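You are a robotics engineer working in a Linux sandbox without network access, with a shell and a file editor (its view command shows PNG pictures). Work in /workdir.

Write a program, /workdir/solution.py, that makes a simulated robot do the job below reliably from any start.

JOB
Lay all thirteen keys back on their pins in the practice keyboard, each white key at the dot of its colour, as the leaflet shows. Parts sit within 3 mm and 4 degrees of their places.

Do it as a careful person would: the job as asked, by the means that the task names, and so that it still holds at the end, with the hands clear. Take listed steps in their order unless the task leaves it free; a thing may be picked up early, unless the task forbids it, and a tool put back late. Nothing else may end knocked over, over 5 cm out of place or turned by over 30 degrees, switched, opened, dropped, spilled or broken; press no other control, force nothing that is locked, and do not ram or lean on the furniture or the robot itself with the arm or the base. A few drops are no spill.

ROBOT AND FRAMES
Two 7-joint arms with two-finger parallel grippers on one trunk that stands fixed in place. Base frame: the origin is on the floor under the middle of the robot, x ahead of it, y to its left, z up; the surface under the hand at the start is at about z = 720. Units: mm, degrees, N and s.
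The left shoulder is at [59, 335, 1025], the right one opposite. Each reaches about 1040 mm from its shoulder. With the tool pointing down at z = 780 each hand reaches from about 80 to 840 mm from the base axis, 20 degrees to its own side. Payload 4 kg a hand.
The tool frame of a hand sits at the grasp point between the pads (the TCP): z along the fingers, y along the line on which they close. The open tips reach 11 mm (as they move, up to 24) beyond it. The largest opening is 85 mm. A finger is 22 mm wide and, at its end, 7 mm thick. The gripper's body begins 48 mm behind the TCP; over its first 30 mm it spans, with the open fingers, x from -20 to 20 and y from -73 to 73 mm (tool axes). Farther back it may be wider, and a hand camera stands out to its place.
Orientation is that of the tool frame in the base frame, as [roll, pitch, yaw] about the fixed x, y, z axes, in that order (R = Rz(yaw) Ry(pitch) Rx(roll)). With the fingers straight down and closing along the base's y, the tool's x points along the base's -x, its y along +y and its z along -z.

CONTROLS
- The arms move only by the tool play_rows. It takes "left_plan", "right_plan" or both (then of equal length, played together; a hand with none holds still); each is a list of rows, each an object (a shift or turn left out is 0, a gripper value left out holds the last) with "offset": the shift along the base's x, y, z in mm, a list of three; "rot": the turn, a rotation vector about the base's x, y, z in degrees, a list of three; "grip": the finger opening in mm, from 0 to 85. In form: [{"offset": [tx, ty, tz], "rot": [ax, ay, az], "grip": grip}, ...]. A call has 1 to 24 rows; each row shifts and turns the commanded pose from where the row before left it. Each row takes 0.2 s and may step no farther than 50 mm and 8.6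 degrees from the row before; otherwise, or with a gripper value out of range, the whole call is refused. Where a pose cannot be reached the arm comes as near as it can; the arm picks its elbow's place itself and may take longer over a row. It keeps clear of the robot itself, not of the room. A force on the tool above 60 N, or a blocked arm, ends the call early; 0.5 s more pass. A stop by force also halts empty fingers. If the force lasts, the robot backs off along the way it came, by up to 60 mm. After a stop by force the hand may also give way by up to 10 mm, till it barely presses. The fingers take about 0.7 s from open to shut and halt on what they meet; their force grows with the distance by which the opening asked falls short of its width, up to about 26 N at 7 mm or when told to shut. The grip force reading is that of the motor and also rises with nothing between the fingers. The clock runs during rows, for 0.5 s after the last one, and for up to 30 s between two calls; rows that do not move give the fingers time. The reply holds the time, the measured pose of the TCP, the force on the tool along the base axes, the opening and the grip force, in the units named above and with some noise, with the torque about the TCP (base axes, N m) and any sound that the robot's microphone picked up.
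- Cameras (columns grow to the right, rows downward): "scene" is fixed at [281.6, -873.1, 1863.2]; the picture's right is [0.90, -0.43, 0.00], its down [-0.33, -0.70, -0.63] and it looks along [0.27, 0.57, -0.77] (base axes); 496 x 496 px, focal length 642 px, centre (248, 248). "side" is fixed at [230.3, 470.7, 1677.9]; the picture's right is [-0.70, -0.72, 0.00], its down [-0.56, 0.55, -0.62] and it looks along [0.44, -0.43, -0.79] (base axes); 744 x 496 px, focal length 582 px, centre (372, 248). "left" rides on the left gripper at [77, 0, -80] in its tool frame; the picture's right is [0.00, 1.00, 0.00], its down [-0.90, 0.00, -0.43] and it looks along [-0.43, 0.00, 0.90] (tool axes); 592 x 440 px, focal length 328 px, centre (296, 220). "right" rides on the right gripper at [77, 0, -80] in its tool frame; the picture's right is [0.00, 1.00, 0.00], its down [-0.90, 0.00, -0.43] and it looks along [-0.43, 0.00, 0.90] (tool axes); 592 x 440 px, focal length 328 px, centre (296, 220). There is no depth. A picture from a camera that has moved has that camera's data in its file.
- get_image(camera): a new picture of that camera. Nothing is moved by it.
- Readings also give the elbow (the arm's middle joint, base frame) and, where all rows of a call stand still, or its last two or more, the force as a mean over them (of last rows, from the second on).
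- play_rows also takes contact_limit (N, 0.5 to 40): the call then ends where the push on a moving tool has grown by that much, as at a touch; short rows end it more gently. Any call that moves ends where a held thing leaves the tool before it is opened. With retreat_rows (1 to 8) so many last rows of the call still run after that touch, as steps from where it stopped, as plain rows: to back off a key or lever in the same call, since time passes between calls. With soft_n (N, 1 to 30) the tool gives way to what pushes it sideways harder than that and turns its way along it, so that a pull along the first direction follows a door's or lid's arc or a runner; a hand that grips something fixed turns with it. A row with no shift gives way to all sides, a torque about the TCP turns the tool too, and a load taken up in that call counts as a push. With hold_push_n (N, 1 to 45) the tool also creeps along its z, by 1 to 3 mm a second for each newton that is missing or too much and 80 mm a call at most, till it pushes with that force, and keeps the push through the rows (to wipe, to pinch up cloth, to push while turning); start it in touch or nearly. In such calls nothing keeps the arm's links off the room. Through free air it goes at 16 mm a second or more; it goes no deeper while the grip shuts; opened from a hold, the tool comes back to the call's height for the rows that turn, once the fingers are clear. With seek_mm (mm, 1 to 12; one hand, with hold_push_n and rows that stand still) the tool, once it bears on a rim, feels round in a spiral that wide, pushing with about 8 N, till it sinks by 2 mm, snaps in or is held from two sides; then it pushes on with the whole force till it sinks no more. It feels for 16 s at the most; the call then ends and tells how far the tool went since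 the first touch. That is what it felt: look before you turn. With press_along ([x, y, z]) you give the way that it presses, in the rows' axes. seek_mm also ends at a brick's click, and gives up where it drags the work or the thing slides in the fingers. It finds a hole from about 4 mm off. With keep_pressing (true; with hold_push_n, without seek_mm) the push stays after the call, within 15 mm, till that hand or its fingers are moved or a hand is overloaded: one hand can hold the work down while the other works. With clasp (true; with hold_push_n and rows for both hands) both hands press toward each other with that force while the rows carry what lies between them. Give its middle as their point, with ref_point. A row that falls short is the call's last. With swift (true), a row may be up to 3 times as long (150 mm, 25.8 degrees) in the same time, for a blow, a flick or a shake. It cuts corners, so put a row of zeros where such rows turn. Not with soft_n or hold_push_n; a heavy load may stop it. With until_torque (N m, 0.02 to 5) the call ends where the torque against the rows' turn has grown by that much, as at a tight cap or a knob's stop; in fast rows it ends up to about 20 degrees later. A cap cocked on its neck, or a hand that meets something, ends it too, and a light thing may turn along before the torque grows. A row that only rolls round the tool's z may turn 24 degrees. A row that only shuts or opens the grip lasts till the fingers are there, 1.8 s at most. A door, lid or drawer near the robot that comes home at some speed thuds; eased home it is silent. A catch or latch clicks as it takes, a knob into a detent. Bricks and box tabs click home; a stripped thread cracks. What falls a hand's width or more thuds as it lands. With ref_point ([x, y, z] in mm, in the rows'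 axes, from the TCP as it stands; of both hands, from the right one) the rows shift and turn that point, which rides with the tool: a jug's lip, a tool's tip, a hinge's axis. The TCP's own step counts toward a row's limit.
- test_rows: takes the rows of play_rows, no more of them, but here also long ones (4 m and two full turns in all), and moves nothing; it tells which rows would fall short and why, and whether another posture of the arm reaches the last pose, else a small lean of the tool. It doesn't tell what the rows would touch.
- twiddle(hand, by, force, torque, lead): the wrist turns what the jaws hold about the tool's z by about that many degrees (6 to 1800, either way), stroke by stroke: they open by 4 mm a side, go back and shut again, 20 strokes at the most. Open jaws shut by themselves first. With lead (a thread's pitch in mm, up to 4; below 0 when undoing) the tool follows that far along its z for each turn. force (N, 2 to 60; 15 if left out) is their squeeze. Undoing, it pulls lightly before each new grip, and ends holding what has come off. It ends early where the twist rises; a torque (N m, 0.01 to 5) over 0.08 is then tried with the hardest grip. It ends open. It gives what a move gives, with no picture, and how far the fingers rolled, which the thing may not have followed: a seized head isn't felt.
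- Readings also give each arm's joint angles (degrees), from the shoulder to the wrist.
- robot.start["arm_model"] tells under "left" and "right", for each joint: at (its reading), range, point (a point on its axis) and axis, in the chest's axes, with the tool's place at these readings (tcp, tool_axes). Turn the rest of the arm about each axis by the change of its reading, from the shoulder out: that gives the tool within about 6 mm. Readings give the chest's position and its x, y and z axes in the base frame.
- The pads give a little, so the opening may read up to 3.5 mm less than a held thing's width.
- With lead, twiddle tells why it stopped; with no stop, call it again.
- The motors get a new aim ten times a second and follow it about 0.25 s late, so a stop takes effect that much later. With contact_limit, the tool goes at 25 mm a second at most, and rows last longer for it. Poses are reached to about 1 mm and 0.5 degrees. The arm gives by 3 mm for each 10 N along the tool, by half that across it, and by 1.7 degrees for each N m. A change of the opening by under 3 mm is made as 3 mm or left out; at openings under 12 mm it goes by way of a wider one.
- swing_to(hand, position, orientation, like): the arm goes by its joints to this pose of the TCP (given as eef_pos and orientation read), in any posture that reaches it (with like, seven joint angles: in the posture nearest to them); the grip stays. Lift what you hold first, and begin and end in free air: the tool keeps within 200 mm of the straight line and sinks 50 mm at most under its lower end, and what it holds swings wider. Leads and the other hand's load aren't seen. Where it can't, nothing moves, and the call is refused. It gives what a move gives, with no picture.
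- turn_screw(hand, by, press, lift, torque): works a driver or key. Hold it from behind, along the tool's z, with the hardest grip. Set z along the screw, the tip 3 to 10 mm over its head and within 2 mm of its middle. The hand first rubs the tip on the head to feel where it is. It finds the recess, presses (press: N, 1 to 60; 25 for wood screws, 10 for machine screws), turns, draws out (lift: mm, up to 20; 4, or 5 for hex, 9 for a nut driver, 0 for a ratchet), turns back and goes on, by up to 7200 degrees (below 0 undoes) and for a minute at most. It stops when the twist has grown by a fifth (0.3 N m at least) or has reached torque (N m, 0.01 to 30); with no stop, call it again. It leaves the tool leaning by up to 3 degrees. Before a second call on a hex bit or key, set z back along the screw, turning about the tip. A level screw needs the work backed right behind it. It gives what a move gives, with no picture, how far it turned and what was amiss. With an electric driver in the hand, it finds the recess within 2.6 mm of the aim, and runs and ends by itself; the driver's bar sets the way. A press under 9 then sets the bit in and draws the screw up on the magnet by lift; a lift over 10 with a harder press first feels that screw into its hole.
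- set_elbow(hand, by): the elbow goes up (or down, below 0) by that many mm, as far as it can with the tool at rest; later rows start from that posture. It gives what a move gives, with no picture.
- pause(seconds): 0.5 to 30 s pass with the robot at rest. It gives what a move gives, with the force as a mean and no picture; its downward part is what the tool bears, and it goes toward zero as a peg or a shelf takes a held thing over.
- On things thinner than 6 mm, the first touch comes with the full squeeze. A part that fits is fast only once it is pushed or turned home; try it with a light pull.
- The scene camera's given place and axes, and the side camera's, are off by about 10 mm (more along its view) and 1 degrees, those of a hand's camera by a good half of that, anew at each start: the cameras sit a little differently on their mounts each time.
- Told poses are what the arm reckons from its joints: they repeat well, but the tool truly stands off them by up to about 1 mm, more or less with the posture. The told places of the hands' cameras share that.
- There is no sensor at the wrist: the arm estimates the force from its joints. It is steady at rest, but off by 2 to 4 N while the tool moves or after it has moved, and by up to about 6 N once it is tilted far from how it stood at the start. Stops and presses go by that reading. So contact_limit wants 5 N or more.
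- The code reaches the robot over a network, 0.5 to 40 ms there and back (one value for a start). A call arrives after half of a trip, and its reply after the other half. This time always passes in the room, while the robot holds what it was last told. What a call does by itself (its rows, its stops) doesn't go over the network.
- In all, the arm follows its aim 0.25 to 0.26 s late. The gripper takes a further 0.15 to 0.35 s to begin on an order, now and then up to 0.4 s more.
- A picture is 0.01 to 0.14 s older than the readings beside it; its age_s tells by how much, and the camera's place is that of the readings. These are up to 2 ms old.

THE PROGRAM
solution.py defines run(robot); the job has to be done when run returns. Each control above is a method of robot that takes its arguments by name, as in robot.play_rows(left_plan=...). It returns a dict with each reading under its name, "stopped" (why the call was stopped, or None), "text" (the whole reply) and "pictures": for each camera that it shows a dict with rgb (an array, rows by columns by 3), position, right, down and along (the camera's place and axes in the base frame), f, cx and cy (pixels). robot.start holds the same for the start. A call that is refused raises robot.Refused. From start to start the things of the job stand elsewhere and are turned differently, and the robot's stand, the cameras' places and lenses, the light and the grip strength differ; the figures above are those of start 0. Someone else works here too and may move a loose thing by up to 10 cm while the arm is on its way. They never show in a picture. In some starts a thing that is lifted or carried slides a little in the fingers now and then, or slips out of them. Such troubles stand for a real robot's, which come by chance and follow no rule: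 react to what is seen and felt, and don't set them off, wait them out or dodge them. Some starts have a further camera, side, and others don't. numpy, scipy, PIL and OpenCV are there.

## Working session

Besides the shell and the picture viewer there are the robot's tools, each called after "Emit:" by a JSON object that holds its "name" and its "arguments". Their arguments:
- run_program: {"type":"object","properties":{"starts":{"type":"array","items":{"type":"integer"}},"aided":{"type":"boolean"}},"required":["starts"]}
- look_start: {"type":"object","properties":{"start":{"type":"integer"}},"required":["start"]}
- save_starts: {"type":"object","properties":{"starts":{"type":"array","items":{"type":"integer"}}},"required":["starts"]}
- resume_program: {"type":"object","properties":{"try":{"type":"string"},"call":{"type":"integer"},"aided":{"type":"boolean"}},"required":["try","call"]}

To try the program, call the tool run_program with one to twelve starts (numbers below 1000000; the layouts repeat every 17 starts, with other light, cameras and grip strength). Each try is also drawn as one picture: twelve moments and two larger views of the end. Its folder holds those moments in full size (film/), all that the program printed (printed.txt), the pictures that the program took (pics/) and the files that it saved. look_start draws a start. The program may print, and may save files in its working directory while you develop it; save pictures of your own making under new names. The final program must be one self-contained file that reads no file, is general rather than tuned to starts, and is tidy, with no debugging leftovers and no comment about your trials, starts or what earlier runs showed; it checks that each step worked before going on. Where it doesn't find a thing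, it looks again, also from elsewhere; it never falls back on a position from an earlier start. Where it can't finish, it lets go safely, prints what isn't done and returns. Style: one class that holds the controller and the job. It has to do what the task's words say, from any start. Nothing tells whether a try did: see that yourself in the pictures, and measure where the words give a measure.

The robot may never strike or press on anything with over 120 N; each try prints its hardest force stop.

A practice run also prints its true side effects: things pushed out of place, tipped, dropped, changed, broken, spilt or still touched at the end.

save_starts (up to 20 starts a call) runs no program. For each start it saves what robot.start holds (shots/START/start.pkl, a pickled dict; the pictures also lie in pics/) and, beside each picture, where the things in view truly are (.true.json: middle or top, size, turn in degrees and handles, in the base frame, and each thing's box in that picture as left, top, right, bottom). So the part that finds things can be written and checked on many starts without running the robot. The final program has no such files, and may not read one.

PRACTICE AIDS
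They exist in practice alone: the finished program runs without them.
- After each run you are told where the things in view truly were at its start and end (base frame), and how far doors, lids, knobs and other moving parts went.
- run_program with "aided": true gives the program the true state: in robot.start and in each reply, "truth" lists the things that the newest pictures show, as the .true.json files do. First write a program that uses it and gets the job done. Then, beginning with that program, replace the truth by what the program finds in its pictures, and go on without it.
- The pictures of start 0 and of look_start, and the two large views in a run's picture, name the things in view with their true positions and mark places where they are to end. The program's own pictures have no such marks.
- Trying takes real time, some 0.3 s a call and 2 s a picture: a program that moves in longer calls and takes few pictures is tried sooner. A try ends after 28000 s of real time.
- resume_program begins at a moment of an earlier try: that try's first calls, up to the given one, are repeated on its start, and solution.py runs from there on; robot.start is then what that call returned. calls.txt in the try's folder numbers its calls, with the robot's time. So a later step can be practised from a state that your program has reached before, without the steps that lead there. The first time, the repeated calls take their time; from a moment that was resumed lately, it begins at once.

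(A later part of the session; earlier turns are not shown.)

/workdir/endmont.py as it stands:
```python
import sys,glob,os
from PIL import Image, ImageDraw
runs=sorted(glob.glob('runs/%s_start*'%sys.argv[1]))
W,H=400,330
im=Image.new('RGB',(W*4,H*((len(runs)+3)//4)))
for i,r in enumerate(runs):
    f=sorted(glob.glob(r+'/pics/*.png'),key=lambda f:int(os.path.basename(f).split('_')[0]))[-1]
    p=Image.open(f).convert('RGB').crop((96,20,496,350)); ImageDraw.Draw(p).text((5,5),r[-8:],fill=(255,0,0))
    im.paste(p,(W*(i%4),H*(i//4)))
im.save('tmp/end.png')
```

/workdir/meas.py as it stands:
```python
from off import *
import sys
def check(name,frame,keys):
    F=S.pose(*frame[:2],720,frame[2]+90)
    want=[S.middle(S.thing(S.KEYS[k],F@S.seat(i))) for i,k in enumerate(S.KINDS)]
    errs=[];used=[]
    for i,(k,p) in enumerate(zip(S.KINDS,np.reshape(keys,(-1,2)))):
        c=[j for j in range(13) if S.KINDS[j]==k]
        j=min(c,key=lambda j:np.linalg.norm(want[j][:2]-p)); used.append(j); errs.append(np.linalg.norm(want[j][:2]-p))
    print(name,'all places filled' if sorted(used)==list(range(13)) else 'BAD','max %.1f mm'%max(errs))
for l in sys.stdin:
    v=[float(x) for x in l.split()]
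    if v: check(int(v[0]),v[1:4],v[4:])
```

View /workdir/tmp/m.png

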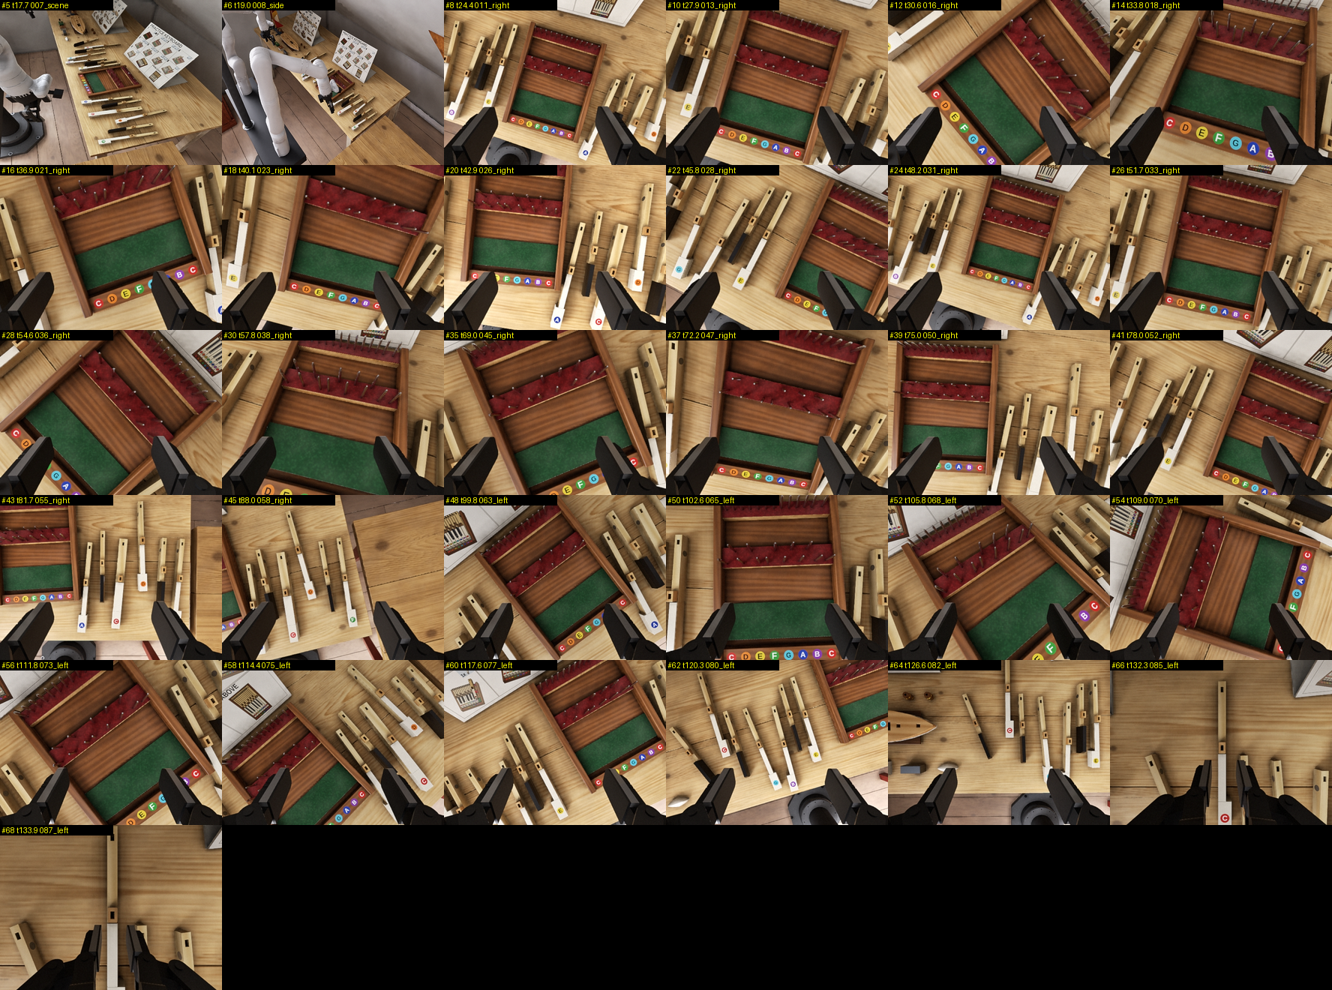

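Emit:
{"name": "run_program", "arguments": {"starts": [162,163,164,165,166,167,168,169,170,171]}}

```text
start 162: the program ran to its end; ended at 571 s after 358 calls; force stops 0; side effects: none; picture: runs/023_start162/film.png
truly, at the start (base frame, mm): keyboard frame middle [676.0, -83.0, 750.0], turned -84.0 degrees; white key middle [644.0, 303.0, 734.0], turned -90.0 degrees; black key middle [708.0, 108.0, 735.0], turned -85.0 degrees; white key middle [751.0, -378.0, 734.0], turned -84.0 degrees; black key middle [706.0, -285.0, 735.0], turned -84.0 degrees; white key middle [671.0, 61.0, 734.0], turned -87.0 degrees; white key middle [672.0, -483.0, 734.0], turned -89.0 degrees; black key middle [748.0, 394.0, 735.0], turned -83.0 degrees; white key middle [654.0, 219.0, 734.0], turned -85.0 degrees; black key middle [684.0, 260.0, 735.0], turned -87.0 degrees; white key middle [697.0, -234.0, 734.0], turned -89.0 degrees; black key middle [697.0, -434.0, 735.0], turned -83.0 degrees; white key middle [659.0, 156.0, 734.0], turned -82.0 degrees; white key middle [688.0, -330.0, 734.0], turned -87.0 degrees
truly, at the end (base frame, mm): keyboard frame middle [676.0, -83.0, 750.0], turned -84.0 degrees; white key middle [679.0, 0.0, 760.0], turned -84.0 degrees; black key middle [712.0, -76.0, 761.0], turned -84.0 degrees; white key middle [681.0, -23.0, 760.0], turned -85.0 degrees; black key middle [715.0, -102.0, 761.0], turned -85.0 degrees; white key middle [684.0, -46.0, 760.0], turned -84.0 degrees; white key middle [685.0, -70.0, 760.0], turned -84.0 degrees; black key middle [705.0, -7.0, 761.0], turned -84.0 degrees; white key middle [689.0, -93.0, 760.0], turned -85.0 degrees; black key middle [708.0, -34.0, 761.0],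 turned -85.0 degrees; white key middle [691.0, -117.0, 760.0], turned -84.0 degrees; black key middle [717.0, -129.0, 761.0], turned -85.0 degrees; white key middle [693.0, -140.0, 760.0], turned -84.0 degrees; white key middle [696.0, -163.0, 760.0], turned -84.0 degrees; white dinghy middle [533.0, 492.0, 728.0], turned -87.0 degrees; steel ballast middle [528.0, 587.0, 735.0], turned -87.0 degrees
The high C key has slipped out of the fingers.
All thirteen keys sit on their pins.

start 163: the program ran to its end; ended at 506 s after 308 calls; force stops 0; side effects: none; picture: runs/023_start163/film.png
truly, at the start (base frame, mm): keyboard frame middle [693.0, 35.0, 750.0], turned -88.0 degrees; white key middle [694.0, 438.0, 734.0], turned -78.0 degrees; black key middle [729.0, 244.0, 735.0], turned -86.0 degrees; white key middle [699.0, -267.0, 734.0], turned -87.0 degrees; black key middle [663.0, -165.0, 735.0], turned -87.0 degrees; white key middle [660.0, 192.0, 734.0], turned -87.0 degrees; white key middle [799.0, -374.0, 734.0], turned -78.0 degrees; black key middle [694.0, 583.0, 735.0], turned -63.0 degrees; white key middle [672.0, 331.0, 734.0], turned -86.0 degrees; black key middle [692.0, 381.0, 735.0], turned -83.0 degrees; white key middle [732.0, -115.0, 734.0], turned -84.0 degrees; black key middle [750.0, -318.0, 735.0], turned -86.0 degrees; white key middle [645.0, 278.0, 734.0], turned -84.0 degrees; white key middle [742.0, -209.0, 734.0], turned -87.0 degrees; white dinghy middle [522.0, 610.0, 728.0], turned -84.0 degrees
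truly, at the end (base frame, mm): keyboard frame middle [693.0, 35.0, 750.0], turned -88.0 degrees; white key middle [703.0, 117.0, 760.0], turned -88.0 degrees; black key middle [730.0, 39.0, 761.0], turned -88.0 degrees; white key middle [704.0, 94.0, 760.0], turned -89.0 degrees; black key middle [731.0, 13.0, 761.0], turned -89.0 degrees; white key middle [704.0, 71.0, 760.0], turned -89.0 degrees; white key middle [705.0, 47.0, 760.0], turned -89.0 degrees; black key middle [728.0, 108.0, 761.0], turned -88.0 degrees; white key middle [705.0, 23.0, 760.0], turned -88.0 degrees; black key middle [729.0, 80.0, 761.0], turned -88.0 degrees; white key middle [706.0, 0.0, 760.0], turned -88.0 degrees; black key middle [732.0, -15.0, 761.0], turned -88.0 degrees; white key middle [707.0, -24.0, 760.0], turned -88.0 degrees; white key middle [708.0, -47.0, 760.0], turned -89.0 degrees; white dinghy middle [522.0, 610.0, 728.0], turned -84.0 degrees; steel ballast middle [511.0, 704.0, 735.0], turned -84.0 degrees
All thirteen keys sit on their pins.

start 164: the program ran to its end; ended at 601 s after 356 calls; force stops 0; side effects: none; picture: runs/023_start164/film.png
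truly, at the start (base frame, mm): keyboard frame middle [689.0, -102.0, 750.0], turned -96.0 degrees; white key middle [733.0, 301.0, 734.0], turned -102.0 degrees; black key middle [699.0, 100.0, 735.0], turned -91.0 degrees; white key middle [623.0, -414.0, 734.0], turned -96.0 degrees; black key middle [796.0, -322.0, 735.0], turned -96.0 degrees; white key middle [685.0, 41.0, 734.0], turned -94.0 degrees; white key middle [643.0, -514.0, 734.0], turned -95.0 degrees; black key middle [904.0, 419.0, 735.0], turned -105.0 degrees; white key middle [743.0, 191.0, 734.0], turned -97.0 degrees; black key middle [743.0, 248.0, 735.0], turned -96.0 degrees; white key middle [672.0, -253.0, 734.0], turned -98.0 degrees; black key middle [690.0, -471.0, 735.0], turned -94.0 degrees; white key middle [702.0, 142.0, 734.0], turned -94.0 degrees; white key middle [668.0, -365.0, 734.0], turned -95.0 degrees; white dinghy middle [634.0, 487.0, 728.0], turned -95.0 degrees
truly, at the end (base frame, mm): keyboard frame middle [689.0, -102.0, 750.0], turned -96.0 degrees; white key middle [710.0, -21.0, 760.0], turned -96.0 degrees; black key middle [727.0, -102.0, 761.0], turned -96.0 degrees; white key middle [707.0, -45.0, 760.0], turned -96.0 degrees; black key middle [724.0, -129.0, 761.0], turned -96.0 degrees; white key middle [705.0, -68.0, 760.0], turned -96.0 degrees; white key middle [702.0, -91.0, 760.0], turned -96.0 degrees; black key middle [734.0, -34.0, 761.0], turned -96.0 degrees; white key middle [700.0, -115.0, 760.0], turned -96.0 degrees; black key middle [731.0, -61.0, 761.0], turned -96.0 degrees; white key middle [697.0, -138.0, 760.0], turned -96.0 degrees; black key middle [721.0, -156.0, 761.0], turned -96.0 degrees; white key middle [695.0, -162.0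, 760.0], turned -96.0 degrees; white key middle [692.0, -185.0, 760.0], turned -96.0 degrees; white dinghy middle [634.0, 487.0, 728.0], turned -95.0 degrees; steel ballast middle [642.0, 581.0, 735.0], turned -95.0 degrees
The E key has slipped out of the fingers.
All thirteen keys sit on their pins.

start 165: the program ran to its end; ended at 626 s after 373 calls; force stops 0; side effects: none; picture: runs/023_start165/film.png
truly, at the start (base frame, mm): keyboard frame middle [692.0, -121.0, 750.0], turned -92.0 degrees; white key middle [838.0, 293.0, 734.0], turned -97.0 degrees; black key middle [680.0, 74.0, 735.0], turned -101.0 degrees; white key middle [692.0, -418.0, 734.0], turned -90.0 degrees; black key middle [759.0, -328.0, 735.0], turned -92.0 degrees; white key middle [722.0, 19.0, 734.0], turned -93.0 degrees; white key middle [689.0, -535.0, 734.0], turned -85.0 degrees; black key middle [723.0, 389.0, 735.0], turned -78.0 degrees; white key middle [712.0, 180.0, 734.0], turned -92.0 degrees; black key middle [722.0, 231.0, 735.0], turned -84.0 degrees; white key middle [721.0, -278.0, 734.0], turned -86.0 degrees; black key middle [703.0, -477.0, 735.0], turned -98.0 degrees; white key middle [692.0, 140.0, 734.0], turned -90.0 degrees; white key middle [675.0, -365.0, 734.0], turned -90.0 degrees; steel ballast middle [614.0, 565.0, 735.0], turned -92.0 degrees; boat cabin middle [617.0, 665.0, 738.0], turned -92.0 degrees
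truly, at the end (base frame, mm): keyboard frame middle [692.0, -120.0, 750.0], turned -92.0 degrees; white key middle [706.0, -38.0, 760.0], turned -92.0 degrees; black key middle [729.0, -118.0, 761.0], turned -92.0 degrees; white key middle [705.0, -62.0, 760.0], turned -91.0 degrees; black key middle [729.0, -145.0, 761.0], turned -92.0 degrees; white key middle [705.0, -85.0, 760.0], turned -92.0 degrees; white key middle [704.0, -109.0, 760.0], turned -92.0 degrees; black key middle [731.0, -49.0, 761.0], turned -91.0 degrees; white key middle [704.0, -132.0, 760.0], turned -92.0 degrees; black key middle [730.0, -77.0, 761.0], turned -91.0 degrees; white key middle [703.0, -156.0, 760.0], turned -91.0 degrees; black key middle [728.0, -171.0, 761.0], turned -92.0 degrees; white key middle [702.0, -179.0, 760.0], turned -92.0 degrees; white key middle [702.0, -203.0, 760.0], turned -91.0 degrees; white dinghy middle [611.0, 470.0, 728.0], turned -92.0 degrees; steel ballast middle [614.0, 565.0, 735.0], turned -92.0 degrees
The low C key has slipped out of the fingers.
The D key has slipped out of the fingers.
All thirteen keys sit on their pins.

start 166: the program ran to its end; ended at 494 s after 307 calls; force stops 0; side effects: none; picture: runs/023_start166/film.png
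truly, at the start (base frame, mm): keyboard frame middle [686.0, -16.0, 750.0], turned -86.0 degrees; white key middle [743.0, 380.0, 734.0], turned -90.0 degrees; black key middle [720.0, 180.0, 735.0], turned -90.0 degrees; white key middle [743.0, -305.0, 734.0], turned -86.0 degrees; black key middle [737.0, -202.0, 735.0], turned -92.0 degrees; white key middle [668.0, 136.0, 734.0], turned -90.0 degrees; white key middle [712.0, -418.0, 734.0], turned -97.0 degrees; black key middle [689.0, 449.0, 735.0], turned -108.0 degrees; white key middle [670.0, 280.0, 734.0], turned -86.0 degrees; black key middle [711.0, 337.0, 735.0], turned -92.0 degrees; white key middle [701.0, -165.0, 734.0], turned -89.0 degrees; black key middle [722.0, -364.0, 735.0], turned -93.0 degrees; white key middle [672.0, 228.0, 734.0], turned -92.0 degrees; white key middle [710.0, -248.0, 734.0], turned -92.0 degrees; steel ballast middle [568.0, 668.0, 735.0], turned -90.0 degrees; white dinghy middle [569.0, 573.0, 728.0], turned -90.0 degrees
truly, at the end (base frame, mm): keyboard frame middle [686.0, -16.0, 750.0], turned -86.0 degrees; white key middle [692.0, 67.0, 760.0], turned -86.0 degrees; black key middle [723.0, -10.0, 761.0], turned -86.0 degrees; white key middle [694.0, 44.0, 760.0], turned -86.0 degrees; black key middle [725.0, -37.0, 761.0], turned -86.0 degrees; white key middle [695.0, 20.0, 760.0], turned -86.0 degrees; white key middle [697.0, -3.0, 760.0], turned -86.0 degrees; black key middle [718.0, 60.0, 761.0], turned -86.0 degrees; white key middle [699.0, -27.0, 760.0], turned -86.0 degrees; black key middle [719.0, 31.0, 761.0], turned -86.0 degrees; white key middle [700.0, -50.0, 760.0], turned -86.0 degrees; black key middle [726.0, -63.0, 761.0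], turned -86.0 degrees; white key middle [702.0, -73.0, 760.0], turned -86.0 degrees; white key middle [703.0, -96.0, 760.0], turned -86.0 degrees; white dinghy middle [569.0, 573.0, 728.0], turned -90.0 degrees
All thirteen keys sit on their pins.

start 167: the program ran to its end; ended at 479 s after 303 calls; force stops 0; side effects: none; picture: runs/023_start167/film.png
truly, at the start (base frame, mm): keyboard frame middle [682.0, -99.0, 750.0], turned -87.0 degrees; white key middle [663.0, 288.0, 734.0], turned -88.0 degrees; black key middle [693.0, 97.0, 735.0], turned -85.0 degrees; white key middle [675.0, -407.0, 734.0], turned -88.0 degrees; black key middle [699.0, -312.0, 735.0], turned -92.0 degrees; white key middle [648.0, 55.0, 734.0], turned -89.0 degrees; white key middle [725.0, -505.0, 734.0], turned -85.0 degrees; black key middle [724.0, 375.0, 735.0], turned -107.0 degrees; white key middle [686.0, 210.0, 734.0], turned -89.0 degrees; black key middle [710.0, 248.0, 735.0], turned -89.0 degrees; white key middle [713.0, -260.0, 734.0], turned -88.0 degrees; black key middle [714.0, -454.0, 735.0], turned -90.0 degrees; white key middle [685.0, 146.0, 734.0], turned -91.0 degrees; white key middle [718.0, -358.0, 734.0], turned -89.0 degrees
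truly, at the end (base frame, mm): keyboard frame middle [682.0, -99.0, 750.0], turned -87.0 degrees; white key middle [688.0, -16.0, 760.0], turned -87.0 degrees; black key middle [719.0, -93.0, 761.0], turned -87.0 degrees; white key middle [690.0, -39.0, 760.0], turned -87.0 degrees; black key middle [720.0, -120.0, 761.0], turned -87.0 degrees; white key middle [691.0, -63.0, 760.0], turned -87.0 degrees; white key middle [693.0, -86.0, 760.0], turned -87.0 degrees; black key middle [714.0, -24.0, 761.0], turned -87.0 degrees; white key middle [694.0, -110.0, 760.0], turned -87.0 degrees; black key middle [716.0, -52.0, 761.0], turned -87.0 degrees; white key middle [695.0, -133.0, 760.0], turned -87.0 degrees; black key middle [722.0, -147.0, 761.0], turned -86.0 degrees; white key middle [697.0, -157.0, 760.0], turned -87.0 degrees; white key middle [698.0, -180.0, 760.0], turned -87.0 degrees; white dinghy middle [569.0, 485.0, 728.0], turned -89.0 degrees; steel ballast middle [568.0, 580.0, 735.0], turned -89.0 degrees
All thirteen keys sit on their pins.

start 168: the program ran to its end; ended at 562 s after 328 calls; force stops 0; side effects: none; picture: runs/023_start168/film.png
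truly, at the start (base frame, mm): keyboard frame middle [511.0, -417.0, 750.0], turned -128.0 degrees; white key middle [805.0, -131.0, 734.0], turned -126.0 degrees; black key middle [684.0, -298.0, 735.0], turned -129.0 degrees; white key middle [348.0, -674.0, 734.0], turned -129.0 degrees; black key middle [425.0, -617.0, 735.0], turned -123.0 degrees; white key middle [632.0, -316.0, 734.0], turned -133.0 degrees; white key middle [364.0, -802.0, 734.0], turned -131.0 degrees; black key middle [890.0, -99.0, 735.0], turned -127.0 degrees; white key middle [737.0, -214.0, 734.0], turned -131.0 degrees; black key middle [750.0, -166.0, 735.0], turned -126.0 degrees; white key middle [452.0, -561.0, 734.0], turned -132.0 degrees; black key middle [326.0, -703.0, 735.0], turned -130.0 degrees; white key middle [704.0, -253.0, 734.0], turned -132.0 degrees; white key middle [385.0, -646.0, 734.0], turned -128.0 degrees; white dinghy middle [820.0, 93.0, 728.0], turned -129.0 degrees
truly, at the end (base frame, mm): keyboard frame middle [511.0, -417.0, 750.0], turned -128.0 degrees; white key middle [571.0, -360.0, 760.0], turned -128.0 degrees; black key middle [543.0, -437.0, 761.0], turned -128.0 degrees; white key middle [557.0, -378.0, 760.0], turned -128.0 degrees; black key middle [526.0, -459.0, 761.0], turned -128.0 degrees; white key middle [542.0, -397.0, 760.0], turned -128.0 degrees; white key middle [528.0, -415.0, 760.0], turned -128.0 degrees; black key middle [585.0, -382.0, 761.0], turned -128.0 degrees; white key middle [514.0, -433.0, 760.0], turned -128.0 degrees; black key middle [568.0, -404.0, 761.0], turned -128.0 degrees; white key middle [499.0, -452.0, 760.0], turned -128.0 degrees; black key middle [510.0, -480.0, 761.0], turned -128.0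 degrees; white key middle [485.0, -471.0, 760.0], turned -128.0 degrees; white key middle [470.0, -490.0, 760.0], turned -128.0 degrees
All thirteen keys sit on their pins.

start 169: the program ran to its end; ended at 503 s after 310 calls; force stops 0; side effects: none; picture: runs/023_start169/film.png
truly, at the start (base frame, mm): keyboard frame middle [699.0, 36.0, 750.0], turned -82.0 degrees; white key middle [674.0, 459.0, 734.0], turned -84.0 degrees; black key middle [686.0, 248.0, 735.0], turned -81.0 degrees; white key middle [719.0, -257.0, 734.0], turned -83.0 degrees; black key middle [739.0, -160.0, 735.0], turned -83.0 degrees; white key middle [697.0, 194.0, 734.0], turned -77.0 degrees; white key middle [749.0, -361.0, 734.0], turned -90.0 degrees; black key middle [671.0, 563.0, 735.0], turned -42.0 degrees; white key middle [659.0, 357.0, 734.0], turned -83.0 degrees; black key middle [671.0, 402.0, 735.0], turned -89.0 degrees; white key middle [705.0, -112.0, 734.0], turned -82.0 degrees; black key middle [742.0, -298.0, 735.0], turned -75.0 degrees; white key middle [648.0, 292.0, 734.0], turned -81.0 degrees; white key middle [696.0, -210.0, 734.0], turned -79.0 degrees; kindling tray middle [471.0, -797.0, 735.0], turned -83.0 degrees
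truly, at the end (base frame, mm): keyboard frame middle [699.0, 36.0, 750.0], turned -82.0 degrees; white key middle [699.0, 119.0, 760.0], turned -82.0 degrees; black key middle [735.0, 45.0, 761.0], turned -83.0 degrees; white key middle [703.0, 96.0, 760.0], turned -83.0 degrees; black key middle [738.0, 18.0, 761.0], turned -83.0 degrees; white key middle [706.0, 72.0, 760.0], turned -82.0 degrees; white key middle [709.0, 49.0, 760.0], turned -83.0 degrees; black key middle [725.0, 113.0, 761.0], turned -82.0 degrees; white key middle [712.0, 26.0, 760.0], turned -83.0 degrees; black key middle [730.0, 85.0, 761.0], turned -82.0 degrees; white key middle [715.0, 3.0, 760.0], turned -83.0 degrees; black key middle [742.0, -9.0, 761.0], turned -82.0 degrees; white key middle [718.0, -20.0, 760.0], turned -82.0 degrees; white key middle [721.0, -44.0, 760.0], turned -83.0 degrees; white dinghy middle [495.0, 616.0, 728.0], turned -83.0 degrees; steel ballast middle [484.0, 710.0, 735.0], turned -83.0 degrees
All thirteen keys sit on their pins.

start 170: the program ran to its end; ended at 608 s after 355 calls; force stops 0; side effects: none; picture: runs/023_start170/film.png
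truly, at the start (base frame, mm): keyboard frame middle [653.0, -43.0, 750.0], turned -96.0 degrees; white key middle [755.0, 334.0, 734.0], turned -92.0 degrees; black key middle [721.0, 146.0, 735.0], turned -94.0 degrees; white key middle [675.0, -375.0, 734.0], turned -94.0 degrees; black key middle [743.0, -276.0, 735.0], turned -95.0 degrees; white key middle [664.0, 99.0, 734.0], turned -96.0 degrees; white key middle [665.0, -467.0, 734.0], turned -104.0 degrees; black key middle [769.0, 470.0, 735.0], turned -122.0 degrees; white key middle [697.0, 256.0, 734.0], turned -94.0 degrees; black key middle [706.0, 298.0, 735.0], turned -95.0 degrees; white key middle [723.0, -224.0, 734.0], turned -96.0 degrees; black key middle [672.0, -409.0, 735.0], turned -95.0 degrees; white key middle [646.0, 200.0, 734.0], turned -90.0 degrees; white key middle [679.0, -315.0, 734.0], turned -92.0 degrees
truly, at the end (base frame, mm): keyboard frame middle [653.0, -43.0, 750.0], turned -96.0 degrees; white key middle [673.0, 37.0, 760.0], turned -96.0 degrees; black key middle [690.0, -43.0, 761.0], turned -96.0 degrees; white key middle [670.0, 14.0, 760.0], turned -96.0 degrees; black key middle [686.0, -70.0, 761.0], turned -96.0 degrees; white key middle [668.0, -9.0, 760.0], turned -96.0 degrees; white key middle [666.0, -32.0, 760.0], turned -96.0 degrees; black key middle [697.0, 26.0, 761.0], turned -96.0 degrees; white key middle [663.0, -56.0, 760.0], turned -96.0 degrees; black key middle [694.0, -3.0, 761.0], turned -96.0 degrees; white key middle [661.0, -79.0, 760.0], turned -96.0 degrees; black key middle [685.0, -97.0, 761.0], turned -96.0 degrees; white key middle [658.0, -102.0, 760.0], turned -96.0 degrees; white key middle [656.0, -126.0, 760.0],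 turned -96.0 degrees; white dinghy middle [604.0, 540.0, 728.0], turned -95.0 degrees; steel ballast middle [611.0, 635.0, 735.0], turned -95.0 degrees
The F key has slipped out of the fingers.
All thirteen keys sit on their pins.

start 171: the program ran to its end; ended at 546 s after 338 calls; force stops 0; side effects: none; picture: runs/023_start171/film.png
truly, at the start (base frame, mm): keyboard frame middle [713.0, -106.0, 750.0], turned -87.0 degrees; white key middle [794.0, 297.0, 734.0], turned -90.0 degrees; black key middle [722.0, 91.0, 735.0], turned -90.0 degrees; white key middle [774.0, -421.0, 734.0], turned -88.0 degrees; black key middle [715.0, -312.0, 735.0], turned -90.0 degrees; white key middle [706.0, 54.0, 734.0], turned -89.0 degrees; white key middle [671.0, -530.0, 734.0], turned -95.0 degrees; black key middle [701.0, 390.0, 735.0], turned -68.0 degrees; white key middle [661.0, 194.0, 734.0], turned -84.0 degrees; black key middle [694.0, 261.0, 735.0], turned -88.0 degrees; white key middle [658.0, -265.0, 734.0], turned -95.0 degrees; black key middle [699.0, -479.0, 735.0], turned -93.0 degrees; white key middle [644.0, 135.0, 734.0], turned -91.0 degrees; white key middle [669.0, -360.0, 734.0], turned -95.0 degrees
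truly, at the end (base frame, mm): keyboard frame middle [713.0, -106.0, 750.0], turned -87.0 degrees; white key middle [719.0, -23.0, 760.0], turned -87.0 degrees; black key middle [749.0, -101.0, 761.0], turned -87.0 degrees; white key middle [721.0, -47.0, 760.0], turned -87.0 degrees; black key middle [750.0, -128.0, 761.0], turned -87.0 degrees; white key middle [723.0, -70.0, 760.0], turned -87.0 degrees; white key middle [724.0, -94.0, 760.0], turned -87.0 degrees; black key middle [746.0, -31.0, 761.0], turned -87.0 degrees; white key middle [725.0, -117.0, 760.0], turned -87.0 degrees; black key middle [747.0, -59.0, 761.0], turned -87.0 degrees; white key middle [726.0, -140.0, 760.0], turned -87.0 degrees; black key middle [752.0, -155.0, 761.0], turned -87.0 degrees; white key middle [728.0, -164.0, 760.0], turned -87.0 degrees; white key middle [729.0, -187.0, 760.0], turned -87.0 degrees; white dinghy middle [581.0, 480.0, 728.0], turned -90.0 degrees; steel ballast middle [581.0, 575.0, 735.0], turned -90.0 degrees
The low C key has slipped out of the fingers.
The A key has slipped out of the fingers.
All thirteen keys sit on their pins.
```

```bash
cd /workdir; python3 meas.py <<'EOF'
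162 676 -83 -84 679 0 712 -76 681 -23 715 -102 684 -46 685 -70 705 -7 689 -93 708 -34 691 -117 717 -129 693 -140 696 -163
163 693 35 -88 703 117 730 39 704 94 731 13 704 71 705 47 728 108 705 23 729 80 706 0 732 -15 707 -24 708 -47
164 689 -102 -96 710 -21 727 -102 707 -45 724 -129 705 -68 702 -91 734 -34 700 -115 731 -61 697 -138 721 -156 695 -162 692 -185
165 692 -120 -92 706 -38 729 -118 705 -62 729 -145 705 -85 704 -109 731 -49 704 -132 730 -77 703 -156 728 -171 702 -179 702 -203
166 686 -16 -86 692 67 723 -10 694 44 725 -37 695 20 697 -3 718 60 699 -27 719 31 700 -50 726 -63 702 -73 703 -96
167 682 -99 -87 688 -16 719 -93 690 -39 720 -120 691 -63 693 -86 714 -24 694 -110 716 -52 695 -133 722 -147 697 -157 698 -180
168 511 -417 -128 571 -360 543 -437 557 -378 526 -459 542 -397 528 -415 585 -382 514 -433 568 -404 499 -452 510 -480 485 -471 470 -490
169 699 36 -82 699 119 735 45 703 96 738 18 706 72 709 49 725 113 712 26 730 85 715 3 742 -9 718 -20 721 -44
170 653 -43 -96 673 37 690 -43 670 14 686 -70 668 -9 666 -32 697 26 663 -56 694 -3 661 -79 685 -97 658 -102 656 -126
171 713 -106 -87 719 -23 749 -101 721 -47 750 -128 723 -70 724 -94 746 -31 725 -117 747 -59 726 -140 752 -155 728 -164 729 -187
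EOF
python3 endmont.py 023; python3 -c "
from PIL import Image
im=Image.open('tmp/end.png'); im.resize((1200,742)).save('tmp/end.png')"; cmp solution.py runs/023_start171/solution.py && echo same; cat runs/02[23]_start*/printed.txt | grep -c slipped; grep -l slipped runs/02[23]_start*/printed.txt | wc -l; grep -cE "open\(|pickle|truth|EXTRA" solution.py
```

```text
162 all places filled max 1.2 mm
163 all places filled max 1.6 mm
164 all places filled max 1.4 mm
165 all places filled max 1.4 mm
166 all places filled max 1.3 mm
167 all places filled max 1.2 mm
168 all places filled max 1.5 mm
169 all places filled max 1.1 mm
170 all places filled max 1.0 mm
171 all places filled max 1.2 mm
same
14
10
0
```

View /workdir/tmp/end.png

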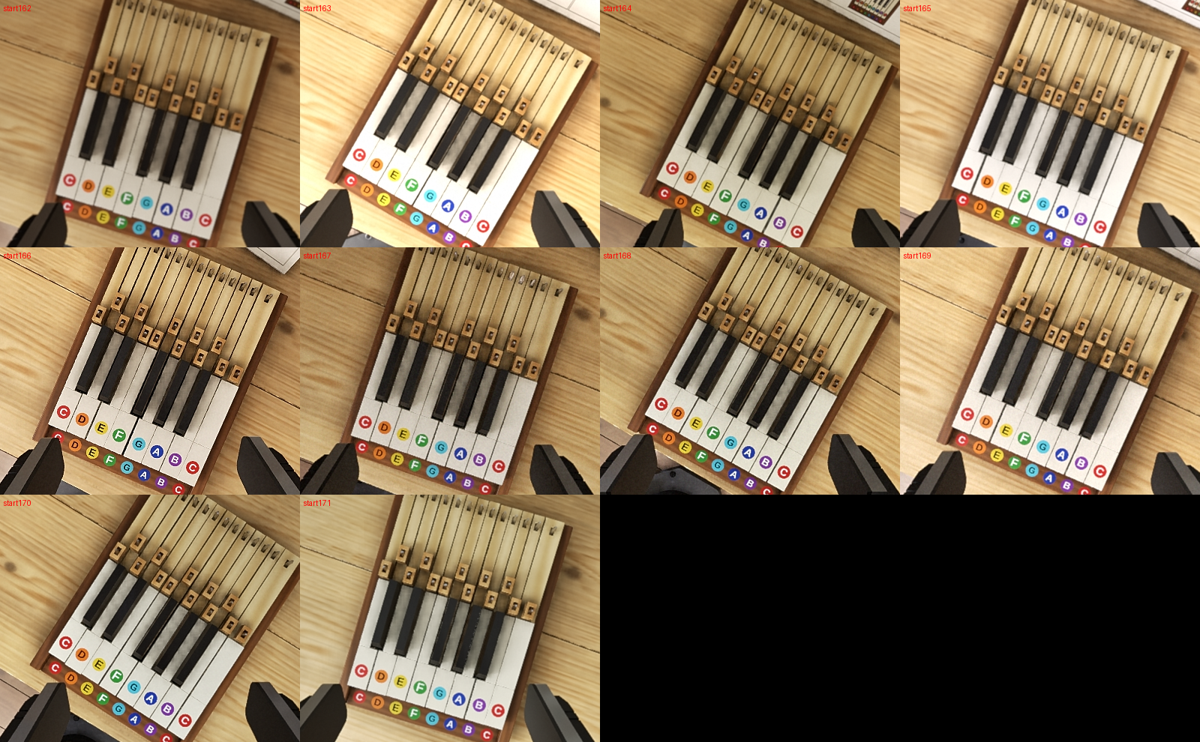

